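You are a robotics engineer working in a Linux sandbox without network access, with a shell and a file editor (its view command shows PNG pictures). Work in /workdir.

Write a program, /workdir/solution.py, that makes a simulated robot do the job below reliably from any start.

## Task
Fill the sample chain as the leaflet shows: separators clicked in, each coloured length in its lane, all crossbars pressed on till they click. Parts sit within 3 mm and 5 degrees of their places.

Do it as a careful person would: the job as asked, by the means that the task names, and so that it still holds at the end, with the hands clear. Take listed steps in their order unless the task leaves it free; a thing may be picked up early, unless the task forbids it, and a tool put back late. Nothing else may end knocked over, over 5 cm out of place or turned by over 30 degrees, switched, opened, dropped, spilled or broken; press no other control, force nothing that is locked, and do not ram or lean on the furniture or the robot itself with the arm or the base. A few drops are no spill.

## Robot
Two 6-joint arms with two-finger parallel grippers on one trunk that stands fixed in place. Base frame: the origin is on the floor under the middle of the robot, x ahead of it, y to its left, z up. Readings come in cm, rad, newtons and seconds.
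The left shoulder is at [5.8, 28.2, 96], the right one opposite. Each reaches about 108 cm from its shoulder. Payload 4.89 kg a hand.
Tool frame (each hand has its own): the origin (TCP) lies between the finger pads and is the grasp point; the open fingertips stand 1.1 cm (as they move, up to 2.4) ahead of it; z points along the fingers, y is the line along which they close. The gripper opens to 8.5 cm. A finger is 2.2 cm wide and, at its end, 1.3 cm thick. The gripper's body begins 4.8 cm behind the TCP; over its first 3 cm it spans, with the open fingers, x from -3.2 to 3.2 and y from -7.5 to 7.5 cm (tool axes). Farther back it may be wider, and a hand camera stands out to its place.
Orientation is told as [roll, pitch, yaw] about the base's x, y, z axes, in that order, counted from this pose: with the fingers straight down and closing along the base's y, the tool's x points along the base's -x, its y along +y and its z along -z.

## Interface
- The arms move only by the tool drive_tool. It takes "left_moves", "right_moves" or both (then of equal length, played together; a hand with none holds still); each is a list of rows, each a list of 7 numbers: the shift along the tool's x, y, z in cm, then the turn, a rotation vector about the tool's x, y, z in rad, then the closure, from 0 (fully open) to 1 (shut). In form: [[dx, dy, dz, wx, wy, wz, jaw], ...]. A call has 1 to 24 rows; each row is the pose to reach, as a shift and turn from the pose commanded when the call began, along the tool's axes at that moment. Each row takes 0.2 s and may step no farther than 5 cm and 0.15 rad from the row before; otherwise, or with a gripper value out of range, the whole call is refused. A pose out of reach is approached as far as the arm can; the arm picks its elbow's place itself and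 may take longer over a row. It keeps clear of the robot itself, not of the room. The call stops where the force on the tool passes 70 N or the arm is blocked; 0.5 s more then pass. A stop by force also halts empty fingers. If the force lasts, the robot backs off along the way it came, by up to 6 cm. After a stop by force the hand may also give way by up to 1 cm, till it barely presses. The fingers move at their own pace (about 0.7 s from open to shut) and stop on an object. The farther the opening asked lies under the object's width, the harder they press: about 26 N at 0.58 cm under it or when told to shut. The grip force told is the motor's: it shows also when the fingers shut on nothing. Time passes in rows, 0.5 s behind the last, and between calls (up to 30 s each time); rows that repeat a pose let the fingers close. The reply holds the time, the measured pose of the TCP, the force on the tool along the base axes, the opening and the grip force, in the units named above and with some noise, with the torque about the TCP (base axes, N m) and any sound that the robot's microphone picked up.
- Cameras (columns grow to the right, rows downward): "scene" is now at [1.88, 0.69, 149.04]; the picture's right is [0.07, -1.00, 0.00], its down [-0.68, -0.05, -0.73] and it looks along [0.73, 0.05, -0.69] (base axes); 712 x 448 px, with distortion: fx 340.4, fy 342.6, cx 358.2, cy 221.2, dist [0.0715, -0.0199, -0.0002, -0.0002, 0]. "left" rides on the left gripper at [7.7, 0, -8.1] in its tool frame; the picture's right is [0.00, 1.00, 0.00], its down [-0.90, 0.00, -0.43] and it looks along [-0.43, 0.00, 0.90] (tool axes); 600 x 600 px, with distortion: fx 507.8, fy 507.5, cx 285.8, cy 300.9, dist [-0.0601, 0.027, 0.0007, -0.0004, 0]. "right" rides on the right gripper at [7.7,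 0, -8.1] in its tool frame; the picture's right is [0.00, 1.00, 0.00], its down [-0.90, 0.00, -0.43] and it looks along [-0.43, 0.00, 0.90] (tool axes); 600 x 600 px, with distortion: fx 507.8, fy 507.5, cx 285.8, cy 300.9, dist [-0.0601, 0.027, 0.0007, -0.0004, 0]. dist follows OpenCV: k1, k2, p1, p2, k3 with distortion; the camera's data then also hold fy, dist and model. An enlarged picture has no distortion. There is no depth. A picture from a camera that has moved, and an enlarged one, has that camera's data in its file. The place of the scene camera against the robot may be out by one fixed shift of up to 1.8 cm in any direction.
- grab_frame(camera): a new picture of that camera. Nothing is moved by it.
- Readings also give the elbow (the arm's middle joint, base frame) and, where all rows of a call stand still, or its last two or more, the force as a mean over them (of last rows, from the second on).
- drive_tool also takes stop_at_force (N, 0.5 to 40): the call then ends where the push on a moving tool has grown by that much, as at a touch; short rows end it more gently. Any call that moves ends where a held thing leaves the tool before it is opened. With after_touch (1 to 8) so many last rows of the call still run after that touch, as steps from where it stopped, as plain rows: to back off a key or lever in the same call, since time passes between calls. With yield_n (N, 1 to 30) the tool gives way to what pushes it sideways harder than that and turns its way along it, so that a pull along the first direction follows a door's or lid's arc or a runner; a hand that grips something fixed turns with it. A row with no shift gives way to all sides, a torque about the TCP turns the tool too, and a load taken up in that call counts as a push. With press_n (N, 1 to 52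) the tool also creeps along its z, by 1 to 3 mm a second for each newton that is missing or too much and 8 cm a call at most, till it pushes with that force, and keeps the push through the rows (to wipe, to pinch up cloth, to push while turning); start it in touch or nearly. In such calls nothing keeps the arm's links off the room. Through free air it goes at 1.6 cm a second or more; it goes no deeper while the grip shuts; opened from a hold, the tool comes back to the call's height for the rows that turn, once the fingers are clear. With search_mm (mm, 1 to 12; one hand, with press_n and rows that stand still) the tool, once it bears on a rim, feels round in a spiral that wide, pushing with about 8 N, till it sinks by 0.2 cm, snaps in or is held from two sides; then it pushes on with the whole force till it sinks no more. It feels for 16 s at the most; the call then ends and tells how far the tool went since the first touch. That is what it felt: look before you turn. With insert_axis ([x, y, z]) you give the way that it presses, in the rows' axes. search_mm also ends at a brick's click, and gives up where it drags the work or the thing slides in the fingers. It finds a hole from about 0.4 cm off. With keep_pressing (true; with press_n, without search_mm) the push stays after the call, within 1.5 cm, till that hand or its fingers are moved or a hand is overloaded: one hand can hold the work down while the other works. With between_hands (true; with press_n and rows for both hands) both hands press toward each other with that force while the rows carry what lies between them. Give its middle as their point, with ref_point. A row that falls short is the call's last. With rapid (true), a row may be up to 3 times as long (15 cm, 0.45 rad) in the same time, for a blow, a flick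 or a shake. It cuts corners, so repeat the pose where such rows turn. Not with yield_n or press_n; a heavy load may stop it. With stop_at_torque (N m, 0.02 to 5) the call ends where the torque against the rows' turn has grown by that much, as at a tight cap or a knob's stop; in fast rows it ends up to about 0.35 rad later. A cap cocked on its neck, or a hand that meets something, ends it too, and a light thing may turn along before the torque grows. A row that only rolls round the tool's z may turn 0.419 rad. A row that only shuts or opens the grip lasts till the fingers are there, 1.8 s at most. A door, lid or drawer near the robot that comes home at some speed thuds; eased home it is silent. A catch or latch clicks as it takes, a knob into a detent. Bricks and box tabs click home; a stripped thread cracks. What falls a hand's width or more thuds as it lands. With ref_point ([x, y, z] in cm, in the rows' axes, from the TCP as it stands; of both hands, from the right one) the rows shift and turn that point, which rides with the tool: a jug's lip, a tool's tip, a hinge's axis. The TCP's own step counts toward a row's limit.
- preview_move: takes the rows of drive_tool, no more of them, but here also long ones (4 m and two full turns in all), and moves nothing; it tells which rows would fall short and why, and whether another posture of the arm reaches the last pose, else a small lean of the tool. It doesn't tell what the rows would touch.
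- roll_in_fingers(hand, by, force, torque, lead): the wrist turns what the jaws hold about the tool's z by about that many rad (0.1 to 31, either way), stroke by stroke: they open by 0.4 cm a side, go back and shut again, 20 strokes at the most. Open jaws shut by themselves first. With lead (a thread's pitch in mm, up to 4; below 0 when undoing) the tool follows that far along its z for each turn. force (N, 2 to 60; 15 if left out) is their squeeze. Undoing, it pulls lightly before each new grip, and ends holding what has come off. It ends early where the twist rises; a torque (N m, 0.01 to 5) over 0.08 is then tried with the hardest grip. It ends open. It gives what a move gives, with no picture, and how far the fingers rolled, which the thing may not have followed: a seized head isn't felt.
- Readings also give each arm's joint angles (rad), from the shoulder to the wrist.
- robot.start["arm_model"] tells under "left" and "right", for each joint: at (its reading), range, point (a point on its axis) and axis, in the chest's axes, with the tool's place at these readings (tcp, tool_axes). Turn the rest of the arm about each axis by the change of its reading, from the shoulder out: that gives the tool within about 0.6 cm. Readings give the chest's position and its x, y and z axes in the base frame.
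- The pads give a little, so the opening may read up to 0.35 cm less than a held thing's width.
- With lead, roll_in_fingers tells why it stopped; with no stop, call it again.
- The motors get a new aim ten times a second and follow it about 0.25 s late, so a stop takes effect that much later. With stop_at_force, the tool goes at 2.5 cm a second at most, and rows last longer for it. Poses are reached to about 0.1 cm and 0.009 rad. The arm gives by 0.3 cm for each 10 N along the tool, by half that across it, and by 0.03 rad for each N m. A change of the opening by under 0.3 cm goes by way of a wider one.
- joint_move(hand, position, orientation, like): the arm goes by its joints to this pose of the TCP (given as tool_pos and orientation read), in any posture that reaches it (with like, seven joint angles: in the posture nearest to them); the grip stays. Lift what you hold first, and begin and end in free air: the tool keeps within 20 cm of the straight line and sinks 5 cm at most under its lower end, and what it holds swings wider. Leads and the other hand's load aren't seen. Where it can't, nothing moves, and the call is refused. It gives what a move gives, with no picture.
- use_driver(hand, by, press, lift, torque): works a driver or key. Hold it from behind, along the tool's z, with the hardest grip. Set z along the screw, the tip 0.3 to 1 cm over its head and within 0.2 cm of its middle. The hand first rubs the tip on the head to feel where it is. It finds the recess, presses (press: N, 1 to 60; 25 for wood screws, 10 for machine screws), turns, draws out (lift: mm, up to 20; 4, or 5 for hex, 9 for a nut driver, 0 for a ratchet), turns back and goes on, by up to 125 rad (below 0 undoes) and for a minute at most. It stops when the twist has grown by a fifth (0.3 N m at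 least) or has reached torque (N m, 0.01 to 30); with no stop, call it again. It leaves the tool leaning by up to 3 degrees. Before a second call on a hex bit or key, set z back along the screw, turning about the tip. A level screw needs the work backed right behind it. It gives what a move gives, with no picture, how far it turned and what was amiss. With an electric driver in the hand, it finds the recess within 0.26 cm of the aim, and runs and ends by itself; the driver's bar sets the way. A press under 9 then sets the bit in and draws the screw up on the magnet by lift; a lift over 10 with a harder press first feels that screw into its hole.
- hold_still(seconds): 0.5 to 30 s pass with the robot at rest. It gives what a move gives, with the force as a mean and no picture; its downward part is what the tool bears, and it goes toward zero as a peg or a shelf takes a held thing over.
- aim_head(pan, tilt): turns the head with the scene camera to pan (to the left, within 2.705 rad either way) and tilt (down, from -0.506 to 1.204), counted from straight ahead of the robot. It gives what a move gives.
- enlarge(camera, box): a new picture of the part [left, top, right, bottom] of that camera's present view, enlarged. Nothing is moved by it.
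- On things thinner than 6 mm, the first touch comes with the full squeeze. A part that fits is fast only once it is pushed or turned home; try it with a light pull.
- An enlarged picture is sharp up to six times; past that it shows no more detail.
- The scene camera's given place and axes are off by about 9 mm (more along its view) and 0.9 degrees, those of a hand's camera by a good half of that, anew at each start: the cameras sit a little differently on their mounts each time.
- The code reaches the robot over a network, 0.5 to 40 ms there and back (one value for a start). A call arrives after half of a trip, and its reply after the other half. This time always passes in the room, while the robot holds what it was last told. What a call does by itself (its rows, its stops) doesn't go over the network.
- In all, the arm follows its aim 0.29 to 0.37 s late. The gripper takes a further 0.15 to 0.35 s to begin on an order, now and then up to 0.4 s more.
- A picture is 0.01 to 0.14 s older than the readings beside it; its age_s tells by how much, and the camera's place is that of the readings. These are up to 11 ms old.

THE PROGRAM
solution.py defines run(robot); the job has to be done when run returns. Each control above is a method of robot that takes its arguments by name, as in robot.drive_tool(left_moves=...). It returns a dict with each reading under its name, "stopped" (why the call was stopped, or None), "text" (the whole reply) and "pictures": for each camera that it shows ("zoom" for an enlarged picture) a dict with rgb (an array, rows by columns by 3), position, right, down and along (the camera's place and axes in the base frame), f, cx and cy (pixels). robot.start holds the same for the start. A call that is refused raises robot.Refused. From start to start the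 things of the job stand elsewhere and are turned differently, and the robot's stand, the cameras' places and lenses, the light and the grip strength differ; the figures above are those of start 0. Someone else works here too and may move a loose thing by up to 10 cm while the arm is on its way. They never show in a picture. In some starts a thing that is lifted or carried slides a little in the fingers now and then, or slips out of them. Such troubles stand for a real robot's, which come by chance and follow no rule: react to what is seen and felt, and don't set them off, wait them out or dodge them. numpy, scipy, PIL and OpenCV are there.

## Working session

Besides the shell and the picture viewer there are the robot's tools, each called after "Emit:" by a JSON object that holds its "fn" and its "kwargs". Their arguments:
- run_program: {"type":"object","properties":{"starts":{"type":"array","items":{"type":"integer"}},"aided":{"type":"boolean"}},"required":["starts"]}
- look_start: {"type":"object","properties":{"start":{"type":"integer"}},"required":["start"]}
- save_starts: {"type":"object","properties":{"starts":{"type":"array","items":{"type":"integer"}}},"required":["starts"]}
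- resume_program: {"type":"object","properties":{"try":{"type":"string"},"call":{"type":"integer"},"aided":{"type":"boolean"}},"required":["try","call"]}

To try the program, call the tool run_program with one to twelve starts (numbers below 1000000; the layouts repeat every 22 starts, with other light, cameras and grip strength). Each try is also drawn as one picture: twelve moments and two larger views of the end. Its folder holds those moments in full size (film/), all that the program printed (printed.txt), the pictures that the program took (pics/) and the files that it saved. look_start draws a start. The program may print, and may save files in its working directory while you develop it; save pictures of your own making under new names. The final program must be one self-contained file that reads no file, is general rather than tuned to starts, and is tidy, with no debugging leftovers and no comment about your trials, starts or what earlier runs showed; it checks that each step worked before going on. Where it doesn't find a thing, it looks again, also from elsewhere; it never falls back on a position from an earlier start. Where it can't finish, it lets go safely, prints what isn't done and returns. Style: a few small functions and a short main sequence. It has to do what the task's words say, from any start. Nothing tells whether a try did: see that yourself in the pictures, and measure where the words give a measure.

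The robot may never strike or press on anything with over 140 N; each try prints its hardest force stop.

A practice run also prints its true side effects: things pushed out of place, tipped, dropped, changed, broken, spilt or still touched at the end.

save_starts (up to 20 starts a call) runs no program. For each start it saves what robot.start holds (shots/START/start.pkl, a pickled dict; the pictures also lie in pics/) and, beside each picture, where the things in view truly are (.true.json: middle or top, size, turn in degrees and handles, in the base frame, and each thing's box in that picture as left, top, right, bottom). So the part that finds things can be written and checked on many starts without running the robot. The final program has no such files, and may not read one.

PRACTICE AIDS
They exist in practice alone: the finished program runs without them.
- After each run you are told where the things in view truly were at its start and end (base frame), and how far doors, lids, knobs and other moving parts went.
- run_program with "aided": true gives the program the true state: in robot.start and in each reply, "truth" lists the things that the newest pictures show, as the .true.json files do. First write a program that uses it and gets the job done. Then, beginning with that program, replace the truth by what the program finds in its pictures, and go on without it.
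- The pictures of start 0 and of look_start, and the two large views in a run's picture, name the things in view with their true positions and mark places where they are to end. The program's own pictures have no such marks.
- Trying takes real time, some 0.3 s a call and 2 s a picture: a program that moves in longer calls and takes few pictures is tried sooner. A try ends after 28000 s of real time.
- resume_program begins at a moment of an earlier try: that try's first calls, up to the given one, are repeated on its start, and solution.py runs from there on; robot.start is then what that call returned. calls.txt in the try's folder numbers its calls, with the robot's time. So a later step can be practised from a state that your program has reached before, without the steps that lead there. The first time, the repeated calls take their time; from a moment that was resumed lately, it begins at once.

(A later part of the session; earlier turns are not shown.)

```bash
cd /workdir; wc -l src/*.py; cat src/a_core.py src/b_things.py src/c_pictures.py
```

```text
   96 src/a_core.py
  181 src/b_things.py
  217 src/c_pictures.py
  184 src/d_arms.py
   91 src/e_chain.py
  188 src/f_parts.py
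  123 src/g_plan.py
  133 src/h_bench.py
  299 src/i_actions.py
   57 src/z_main.py
 1569 total
"""Fill the sample chain: six separators, four coloured lengths, five crossbars.

Lengths are in cm. All poses are 4 x 4 matrices in the chain's frame: origin on the bench
under the chain's middle, x across the chain (away from the robot), y along it, z up.
"""
import contextlib
import functools
import itertools
from collections import namedtuple
from dataclasses import dataclass

import cv2
import numpy as np
from scipy.optimize import least_squares
from scipy.spatial.distance import cdist
from scipy.spatial.transform import Rotation

X, Y, Z = np.eye(3)
BENCH_HEIGHT = 74.0
FINGERS_DOWN = np.diag([-1.0, 1.0, -1.0, 1.0])
FULL_OPENING = 8.5
SAFE_Z = 6.5

FLOOR_Z, WALL_Z = 1.6, 5.0
LINKS = (-11.2, -5.6, 0.0, 5.6, 11.2)
SCREWS = np.array([[sx * x, sy * y, z] for x, y, z in ((6.9, 11.2, 2.5), (6.8, 17.3, 1.5))
                   for sx in (-1, 1) for sy in (-1, 1)])


class Failed(Exception):
    """A step did not work."""


# ---------------------------------------------------------------- geometry

def unit(v):
    return np.asarray(v, float) / (np.linalg.norm(v, axis=-1, keepdims=True) + 1e-12)


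def dot(a, b):
    return np.sum(a * b, axis=-1)


def pose(place=(0, 0, 0), axes=np.eye(3)):
    result = np.zeros(np.broadcast_shapes(np.shape(place)[:-1], np.shape(axes)[:-2]) + (4, 4))
    result[..., :3, :3], result[..., :3, 3], result[..., 3, 3] = axes, place, 1
    return result


def slide(direction, by=1.0):
    return pose(np.multiply.outer(by, direction))


def spin(axis, by=1.0):
    return pose(axes=Rotation.from_rotvec(np.multiply.outer(by, axis)).as_matrix())


def step(six):
    """The pose of a shift and a rotation vector."""
    return slide(six[:3]) @ spin(six[3:])


def step_of(p):
    return np.r_[p[:3, 3], Rotation.from_matrix(p[:3, :3]).as_rotvec()]


def angle_between(a, b):
    return np.arccos(np.clip((np.sum(a[..., :3, :3] * b[..., :3, :3], axis=(-1, -2)) - 1) / 2, -1, 1))


inverse = np.linalg.inv


def apply(p, points):
    """The points moved by a pose, or by each of many poses."""
    return np.asarray(points, float) @ np.swapaxes(p[..., :3, :3], -1, -2) + (p[:, None] if p.ndim > 2 else p)[..., :3, 3]


def lifted(p, by):
    return slide(Z, by) @ p


def span(low, high, spacing):
    return np.linspace(low, high, int(np.ceil(abs(high - low) / spacing - 1e-6)) + 1)


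def lattice(*values):
    return np.stack(np.meshgrid(*values, indexing="ij"), -1).reshape(-1, len(values)).astype(float)


def plane(xs, ys, z):
    return lattice(xs, ys, [z]).reshape(len(xs), len(ys), 3)


CAMERA = slide([7.7, 0.0, -8.1]) @ spin(Y, -0.447) @ spin(Z, np.pi / 2)
EITHER_WAY = spin(Z, [0, np.pi])


# ---------------------------------------------------------------- the things on the bench

def boxes(*sizes):
    """Boxes given as (middle x, middle y, length in x, length in y, bottom, top)."""
    return np.array([[[x - a / 2, y - b / 2, low], [x + a / 2, y + b / 2, high]] for x, y, a, b, low, high in sizes])


def skin(shape, spacing):
    """Points all over the boxes' faces."""
    grids = [(lattice(*(span(a, b, spacing) for a, b in box.T)), box) for box in shape]
    return np.vstack([grid[np.isclose(grid[:, None], box).any((1, 2))] for grid, box in grids])


@dataclass(eq=False)
class Kind:
    """The form and colour of a thing. Its first boxes make its body; a part has depths at which it is gripped."""
    name: str
    colour: str
    shape: np.ndarray
    depths: tuple = ()
    round: bool = False
    body: int = 1

    @property
    def size(self):
        return np.ptp(self.shape[:self.body], axis=(0, 1))

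    @property
    def middle(self):
        return self.shape[:self.body, 0].min(0) + self.size / 2

    @property
    def rest(self):
        """The height of its origin when it stands on the bench."""
        return -self.shape[:, 0, 2].min()

    def points(self):
        return skin(self.shape, 0.4)

    def core(self):
        """Points well within its body."""
        return self.middle + self.size * lattice(*(span(-0.35, 0.35, 0.5 / s) for s in self.size))

    def edges(self):
        """Points on the edges of its body, each with its direction and its two faces' normals."""
        found = []
        for box, a, first, second in itertools.product(self.shape[:self.body], range(3), (-1, 1), (-1, 1)):
            half, (along, b, c) = np.ptp(box, axis=0) / 2, np.roll(np.eye(3), -a, axis=0)
            for share in span(-1, 1, max(0.06, 0.15 / half[a]))[1:-1]:
                found.append((box.mean(0) + half * (share * along + first * b + second * c), along, first * b, second * c))
        return np.swapaxes(found, 0, 1)


@dataclass(eq=False)
class Thing:
    kind: Kind
    at: np.ndarray
    measured: bool = False
    dragged: int = 0

    @property
    def place(self):
        return self.at[:3, 3]

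    @property
    def middle(self):
        return apply(self.at, self.kind.middle)

    @property
    def points(self):
        return apply(self.at, self.kind.points)

    @property
    def width(self):
        """Its size along y, the line along which the fingers close if it is in the tool's frame."""
        return round(self.kind.size[abs(self.at[1, :3]).argmax()], 1)

    def lies_like(self, other):
        return self.kind is other.kind and cdist(self.points[::7], other.points).min(1).max() < 0.5


CHAIN = Kind("chain", "dark", boxes(*[(x, 0, 0.8, length, 1.0, top) for x in (-5.4, 5.4)
                                      for length, top in ((30, WALL_Z), (31.2, 4.75), (32, 4.2))],
                                    *[(0, link, 10, 2.4, 1.0, FLOOR_Z) for link in LINKS]))
PLATE = Kind("plate", "metal", boxes((0, 0, 15.8, 36.8, 0, 1.0), *[(x, y, 0.9, 0.9, 1.0, z) for x, y, z in SCREWS],
                                    *[(x, y, 2.2, 2.4, 1.0, 2.0) for x, y, z in SCREWS[:4]]))
BACKDROP = Kind("leaflet and bins", "pale", boxes((48, 0, 29, 54, 0, 3), (49, 0, 27, 54, 3, 8), (50, 0, 24, 150, 0, 12),
                                                  (50, 0, 24, 54, 12, 17), (52, 0, 20, 54, 17, 34)))
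SOCKETS = lattice([-4.5, 0, 4.5], [-2.8, 2.8], [3.3])
STAND = Kind("stand", "blue", boxes((0, 0, 14, 11, -0.6, 0), *[(x, y, 1.3, 2.4, 0, 0.6) for x, y, _ in SOCKETS]))
TRAY = Kind("tray", "yellow", boxes((0, 0, 22.4, 10, -0.4, 0), *[(0, y, 22.4, 0.8, 0, 1.4) for y in (-3.2, 3.2)]))
RACK = Kind("rack", "yellow", boxes((0, 0, 24.4, 14.4, -0.4, 0), *[(x, 0, 2.2, 14.4, 0, 1.7) for x in (-11.1, 11.1)]))
SEPARATOR = Kind("separator", "pale", boxes((0, 0, 0.4, 2.0, -2.5, 0), (0, 0, 0.7, 2.2, -2.7, -2.5),
                                            (0, 0, 0.4, 1.4, -3.2, -2.7)),
                 (1.6, 1.2, 0.9, 0.7, 0.55, 0.46, 0.41, 0.35, 0.27), body=3)
BAR = Kind("crossbar", "dark", boxes((0, 0, 11.6, 2.0, -0.6, 0), *[(x, 0, 0.36, 1.4, -1.3, -0.6) for x in (-4.8, 4.8)]),
           (0.9, 0.75, 0.6, 0.5, 0.4))

SLOTS = [slide([x, y, 4.3]) for y in (-5.6, 5.6) for x in (2.6, 0, -2.6)]
NOTCHES = [slide([0, link, WALL_Z]) for link in (-5.6, 5.6, 0.0, 11.2, -11.2)]
LANES = {Kind(f"{colour} length", colour, boxes((0, 0, 34, 2 * r, -r, r)), (r + 0.55, r + 0.35, r + 0.1), round=True):
         slide([x, 0, FLOOR_Z + r]) @ spin(Z, np.pi / 2)
         for colour, r, x in (("blue", 0.6, -1.3), ("grey", 0.7, 1.3), ("orange", 0.8, -3.9), ("green", 0.6, 3.9))}
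SEATS = [(SEPARATOR, slot) for slot in SLOTS] + list(LANES.items()) + [(BAR, notch) for notch in NOTCHES]
FIXED = [Thing(kind, np.eye(4)) for kind in (CHAIN, PLATE)]


def upper_face(thing):
    """The frame, within the thing's own, of the face of its body that looks up, and the body's half size in it."""
    turns = np.vstack([spin(Y, np.arange(4) * np.pi / 2), spin(X, [-np.pi / 2, np.pi / 2])])
    turn = turns[(thing.at @ turns)[:, 2, 2].argmax()]
    half = abs(thing.kind.size @ turn[:3, :3]) / 2
    return slide(thing.kind.middle) @ turn @ slide(Z, half[2]), half


def upright(thing):
    return thing.at[2, 2] > 0.7


def on_edge(thing):
    return thing.kind is BAR and abs(thing.at[2, 1]) > 0.65


def fingertip(opening):
    """How far the fingertips stand ahead of the TCP."""
    return np.sqrt(5.75 ** 2 - (opening / 2 - 0.57) ** 2) - 3.33


@functools.cache
def hand(opening):
    """The gripper as a kind of thing, in the tool's frame."""
    tip, half = fingertip(opening), opening / 2
    fingers = [(0, side * (half + 0.65), 2.2, 1.3, tip - 3.9, tip) for side in (-1, 1)]
    knuckles = [(0, side * (half + 2.55), 2.6, 2.5, tip - 4.5, tip - min(2.45 + opening / 4, 3.25)) for side in (-1, 1)]
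    links = [(0, side * (half + 1.55), 3.6, 3.1, tip - 6.0, tip - 3.7) for side in (-1, 1)]
    links += [(0, side * (4.3 + opening / 6.25), 4, 4, -7.5, -3.4) for side in (-1, 1)]
    body = [(0, 0, 6.4, 9, -7.5, -4.8), (-0.8, 0, 9.4, 9, -12, -7.5), (7.8, 0, 4.2, 2.8, -12, -7.4)]
    kind = Kind("hand", "dark", boxes(*fingers, *knuckles, *links, *body))
    kind.points = np.vstack([skin(kind.shape[:2], 0.45), skin(kind.shape[2:6], 0.9), skin(kind.shape[6:] + [[-0.4], [0.4]], 1.2)])
    return kind


class Relief:
    """The height of whatever stands on the bench, cell by cell."""

    CELL, CORNER = 0.1, np.array([-20.0, -72.0])

    def __init__(self, things):
        self.heights, self.widened = np.zeros((640, 1440), np.float32), {}
        for thing in things:
            for box in thing.kind.shape:
                self.add(box, thing.at, thing.kind.round)

    def add(self, box, at, rounded):
        cells = np.ix_(*(np.arange(c.min(), c.max() + 1) for c in self.cells(apply(at, lattice(*box.T)))))
        along_x, along_y, upward, origin = inverse(at)[:3].T[..., None, None]
        ground = origin + sum(way * (corner + self.CELL * c) for way, corner, c in zip((along_x, along_y), self.CORNER, cells))
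        crossings = (box[..., None, None] - ground) / (upward + 1e-9)
        bottom, top = crossings.min(0).max(0), crossings.max(0).min(0)
        sunk = box[1, 1] - np.sqrt(np.maximum(box[1, 1] ** 2 - ground[1] ** 2, 0)) if rounded else 0
        self.heights[cells] = np.maximum(self.heights[cells], (top - sunk) * (bottom < top))

    def cells(self, points):
        return tuple(np.clip((points[..., k] - self.CORNER[k]) / self.CELL + 0.5, 0, size - 1).astype(int)
                     for k, size in enumerate(self.heights.shape))

    def gap(self, points, margin):
        """How far the points stay above everything within the margin of them; with a margin, the backdrop counts too."""
        size = 2 * int(round(margin / self.CELL)) + 1
        if size not in self.widened:
            heights = np.maximum(self.heights, KEEP_OUT.heights) if margin else self.heights
            self.widened[size] = cv2.dilate(heights, np.ones((size, size), np.uint8))
        return (points[..., 2] - self.widened[size][self.cells(points)]).min(-1)


KEEP_OUT = Relief([Thing(BACKDROP, np.eye(4))])


# ---------------------------------------------------------------- pictures

HUES = {"orange": (20, 11), "yellow": (46, 14), "green": (120, 40), "blue": (218, 25)}


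def ramp(values, zero, one):
    return np.clip((values - zero) / (one - zero), 0, 1).astype(np.float32)


def likeness(picture, colour):
    """1 where the picture has this colour, 0 where it hasn't."""
    hue, saturation, value = cv2.split(cv2.cvtColor(picture, cv2.COLOR_RGB2HSV))
    if colour in HUES:
        middle, width = HUES[colour]
        return ramp(abs(hue - middle), width * 1.2, width * 0.8) * ramp(saturation, 0.3, 0.45) * ramp(value, 0.1, 0.2)
    plain = ramp(saturation * value, 0.24, 0.14)
    if colour == "dark":
        return plain * ramp(value, 0.62, 0.46)
    return plain * ramp(value, 0.08, 0.2) * (ramp(value, 0.8, 0.66) if colour == "grey" else 1)


class View:
    """An undistorted picture with the pose of its camera, and the hand if that shows in it."""

    def __init__(self, picture, eye, own=()):
        rgb = np.float32(picture["rgb"])
        self.grey = rgb.mean(2)
        self.colours = cv2.GaussianBlur(rgb, (0, 0), 0.8) / (np.percentile(rgb.max(2), 80) * eye.tint)
        self.f, self.centre = picture["f"], np.array([picture["cx"], picture["cy"]])
        axes = np.column_stack([picture["right"], picture["down"], picture["along"]])
        self.told = pose(picture["position"], Rotation.from_matrix(axes).as_matrix())
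        self.eye, self.own, self.likenesses = eye, list(own), {}

    @property
    def pose(self):
        return inverse(self.eye.chain) @ self.told @ self.eye.mount

    def project(self, points):
        q = apply(inverse(self.pose), points)
        return q[..., :2] / np.maximum(q[..., 2:], 1e-3) * self.f + self.centre

    def scale(self, points):
        """Pixels per cm at these points."""
        return self.f / np.linalg.norm(points - self.pose[:3, 3], axis=-1)

    def sample(self, image, points, outside=0.0):
        uv = self.project(points).astype(np.float32)
        flat = uv.reshape(-1, 2)
        flat = np.resize(flat, (-(-len(flat) // 512), 512, 2))
        got = cv2.remap(image, flat, None, cv2.INTER_LINEAR, borderValue=(outside,) * 4)
        count = uv.size // 2
        return got.reshape((-1,) + image.shape[2:])[:count].reshape(uv.shape[:-1] + image.shape[2:])

    def likeness(self, colour):
        if colour not in self.likenesses:
            self.likenesses[colour] = likeness(self.colours, colour)
        return self.likenesses[colour]

    def clear_of(self, things, points, colour=None):
        """1 where the picture shows neither the hand, nor things of that colour, nor any that may hide the points."""
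        mask, back = np.ones_like(self.grey), inverse(self.pose)
        for thing in [*things, *self.own]:
            sight = apply(inverse(thing.at), np.vstack([points, self.pose[:3, 3]]))
            for box in thing.kind.shape:
                behind = (sight < box[0]).all(0).any() or (sight > box[1]).all(0).any()
                corners = apply(thing.at, lattice(*(box + np.array([[-1], [1]]) * (0 if thing.kind.round else 0.2)).T))
                if apply(back, corners)[:, 2].min() > 1 and (thing.kind.colour == colour or not behind):
                    cv2.fillConvexPoly(mask, cv2.convexHull(np.int32(np.rint(self.project(corners)))), 0)
        return mask


class Eye:
    """A camera, with what has been learnt about its mount, its colour cast and the chain's place."""

    def __init__(self, robot, name, chain):
        self.robot, self.name, self.chain, self.mount = robot, name, chain, np.eye(4)
        self.lens, self.tint = robot.start["pictures"][name], np.ones(3, np.float32)

    def picture(self, told=None, points=None, own=()):
        """The whole view, or the part that holds the points (seen from the camera pose told)."""
        size = np.array(self.lens["rgb"].shape[1::-1], float)
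        low, high = np.zeros(2), size
        if points is not None:
            q = apply(inverse(inverse(self.chain) @ told @ self.mount), points)
            uv = q[:, :2] / np.maximum(q[:, 2:], 1.0) * self.lens["f"] + [self.lens["cx"], self.lens["cy"]]
            half = size / 2 * np.clip((np.ptp(uv, axis=0) / size).max(), 1 / 6, 1)
            middle = np.clip((uv.min(0) + uv.max(0)) / 2, half, size - half)
            low, high = middle - half, middle + half
        reply = self.robot.enlarge(camera=self.name, box=[int(round(c)) for c in (*low, *high)])
        return View(reply["pictures"]["zoom"], self, own)

    def balance(self, view):
        """Take the colour cast from the bare bench."""
        bench = view.colours[(view.likeness("pale") > 0.9) & (view.colours.max(2) > 0.75)]
        tint = np.median(bench, axis=0) * self.tint if len(bench) else self.tint
        self.tint = tint / tint.max()


def locate(kind, views, height, known=(), area=((-14, 33), (-66, 66))):
    """Yield the likeliest flat-lying poses of such a thing at that height, each with its score up to 1."""
    half = kind.size[:2] / 2
    cell = 0.3 if half[1] < 2 else 0.5
    rim = int(np.hypot(*half + 1.5) / cell)
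    grid = plane(*(np.arange(a - rim * cell, b + rim * cell, cell) for a, b in area), height)
    masks = [view.clear_of(known, lattice(*area, [height + 0.1]), kind.colour) for view in views]
    seen = sum(view.sample(mask, grid) for view, mask in zip(views, masks))
    alike = sum(view.sample(mask * view.likeness(kind.colour), grid) for view, mask in zip(views, masks))
    alike, unlike = np.array([alike, seen - alike]) / np.maximum(seen, 1)
    offsets, grid = plane(*[np.arange(-rim, rim + 1) * cell] * 2, 0), grid[rim:-rim, rim:-rim]
    best, yaws = np.zeros((2, *grid.shape[:2]), np.float32)
    for yaw in np.arange(0, np.pi, min(0.08, 0.5 / half[0])):
        outside = (abs(apply(spin(Z, -yaw), offsets)[..., :2]) - half).max(-1)
        inner, around = ramp(outside, 0, -cell), np.float32((outside > 0.5) & (outside < 1.3))
        score = (cv2.matchTemplate(alike, inner / inner.sum() - around / around.sum(), cv2.TM_CCORR)
                 - cv2.matchTemplate(unlike, inner / inner.sum() / 2, cv2.TM_CCORR))
        yaws[score > best] = yaw
        best = np.maximum(best, score)
    while best.max() > 0:
        cell = np.unravel_index(best.argmax(), best.shape)
        at = slide(grid[cell]) @ spin(Z, float(yaws[cell]))
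        yield float(best[cell]), at
        best[(abs(apply(inverse(at), grid)[..., :2]) < half + [1.5, 1.0]).all(-1)] = 0


def ground_plan(view, place):
    """Points of the bench round that place, and the picture's brightness at them."""
    grid = place + plane(span(-22, 22, 0.1), span(-22, 22, 0.1), 1.2)
    return grid, view.sample(view.colours.mean(2), grid, 1.0) + 0.1


def changes(view, place, before, explained):
    """Yield where a separator may have come since the earlier ground plan of this view, each with its score."""
    (grid, now), near = ground_plan(view, place), np.ones((3, 3), np.uint8)
    now *= 128 / np.float32(cv2.medianBlur(np.uint8(np.clip(128.5 * now / before, 32, 255)), 71))
    change = ramp(np.maximum(now - cv2.dilate(before, near), cv2.erode(before, near) - now), 0.03, 0.09)
    mask = view.sample(view.clear_of(explained, place + lattice([-40, 40], [-40, 40], [-1])), grid) * (grid[..., 0] > -15)
    score = cv2.GaussianBlur(change * cv2.erode(mask, near, iterations=4), (0, 0), 10)
    while score.max() > 0:
        cell = np.unravel_index(score.argmax(), score.shape)
        yield 2 * float(score[cell]), slide(grid[cell] - SEPARATOR.middle)
        score[np.linalg.norm(grid - grid[cell], axis=-1) < 3.0] = 0


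def outline(kind, camera):
    """Points on the edges that the camera sees (all in the thing's frame), their normals, and which are contour."""
    if kind.round:
        length, radius, _ = kind.shape[0, 1]
        facing = unit(camera * [0, 1, 1])
        across = np.cross(facing, X)
        sides = lattice(span(-length, length, 0.5), [-radius, radius], [0])
        ends = lattice([-length, length], span(-0.25, 0.25, 0.05) * radius, [radius])
        ends[:, 2] *= np.sign(length - np.sign(ends[:, 0]) * camera[0])
        points = np.vstack([sides, ends]) @ [X, across, facing]
        tangents = np.repeat([X, across], [len(sides), len(ends)], axis=0)
        outward, faces = points * [0, 1, 1], np.ones(len(points))
        outward[len(sides):] = points[len(sides):] * X
    else:
        points, tangents, first, second = kind.edges
        outward, faces = first + second, sum(dot(face, camera - points) > 0 for face in (first, second))
    normals = unit(np.cross(tangents, points - camera))
    normals *= np.sign(dot(normals, outward))[:, None]
    return points[faces > 0], normals[faces > 0], faces[faces > 0] == 1


def edges_near(thing, view, reach, mask):
    """For each point of the outline: how far outward the picture has an edge, and how clear that is."""
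    points, normals, contour = outline(thing.kind, apply(inverse(thing.at), view.pose[:3, 3]))
    used = (view.sample(mask, apply(thing.at, points)) > 0.9) & (contour | (reach < 0.25))
    points, normals, contour = points[used], normals[used], contour[used]
    if not used.any():
        return points, normals, np.zeros(0), np.zeros(0), np.zeros(0)
    offsets = np.linspace(-reach, reach, 31)
    pixel = max(1.2 / float(view.scale(thing.place)), reach / 20)

    def along(image, by):
        return view.sample(image, apply(thing.at, points[:, None] + (offsets[:, None] + by) * normals[:, None]))

    strength = np.linalg.norm(along(view.colours, pixel) - along(view.colours, -pixel), axis=-1)
    strength *= along(mask, 2 * pixel) * along(mask, -2 * pixel)
    if thing.kind.colour != "pale":
        inner, outer = (along(view.likeness(thing.kind.colour), side * pixel) for side in (-2.5, 2.5))
        strength *= np.where(contour[:, None], np.clip(inner - outer, 0.2, 1), inner * outer)
    best = (strength * np.exp(-(offsets / reach) ** 2)).argmax(1)
    peak = strength * (abs(np.arange(31) - best[:, None]) <= 2)
    trust = np.where(normals @ thing.at[2, :3] < -0.25, 0.2, 1)
    return points, normals, peak ** 2 @ offsets / (dot(peak, peak) + 1e-9), ramp(peak.max(1), 0.02, 0.12), trust


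def coloured_share(thing, views, masks):
    """How much of the thing's place in the pictures has its colour; one picture may be left out for its glare."""
    core = apply(thing.at, thing.kind.core)
    shown = np.array([view.sample(mask, core) for view, mask in zip(views, masks)])
    alike = shown * [view.sample(view.likeness(thing.kind.colour), core) for view in views]
    return np.max((alike.sum() - np.r_[0, alike.sum(1)]) / (shown.sum() - np.r_[0, shown.sum(1)] + 1))


def fit(thing, views, freedom, reach=1.0, others=()):
    """Move the thing till its outline lies on edges in the pictures; returns the share that does.

    The columns of freedom are the steps, in the thing's frame, by which it may well be off.
    """
    start = thing.at
    masks = [view.clear_of(others, thing.points * [1, 1, 0] + Z * thing.points[:, 2].max()) for view in views]
    finest = max(0.12, 2.5 / min(float(view.scale(thing.place)) for view in views))
    for reach in np.maximum(reach * np.array([1, 1, 0.6, 0.35, 0.22, 0.15, 0]), finest):
        found = [edges_near(thing, view, reach, mask) for view, mask in zip(views, masks)]
        points, normals, gaps, clear, trust = map(np.concatenate, zip(*found))
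        rows, change = np.hstack([normals, np.cross(points, normals)]), np.zeros(6)
        prior = reach ** 2 * inverse(freedom @ freedom.T)
        for _ in range(5):
            weighted = rows.T * clear * trust / (1 + (4 * (gaps - rows @ change) / reach) ** 2)
            change = np.linalg.solve(weighted @ rows + prior, weighted @ gaps - prior @ step_of(inverse(start) @ thing.at))
        thing.at = thing.at @ step(change)
    support = (clear * trust) @ (abs(gaps - rows @ change) < finest / 2) / max(trust.sum(), 30)
    return float(support * ramp(coloured_share(thing, views, masks), 0.4, 0.8))
```

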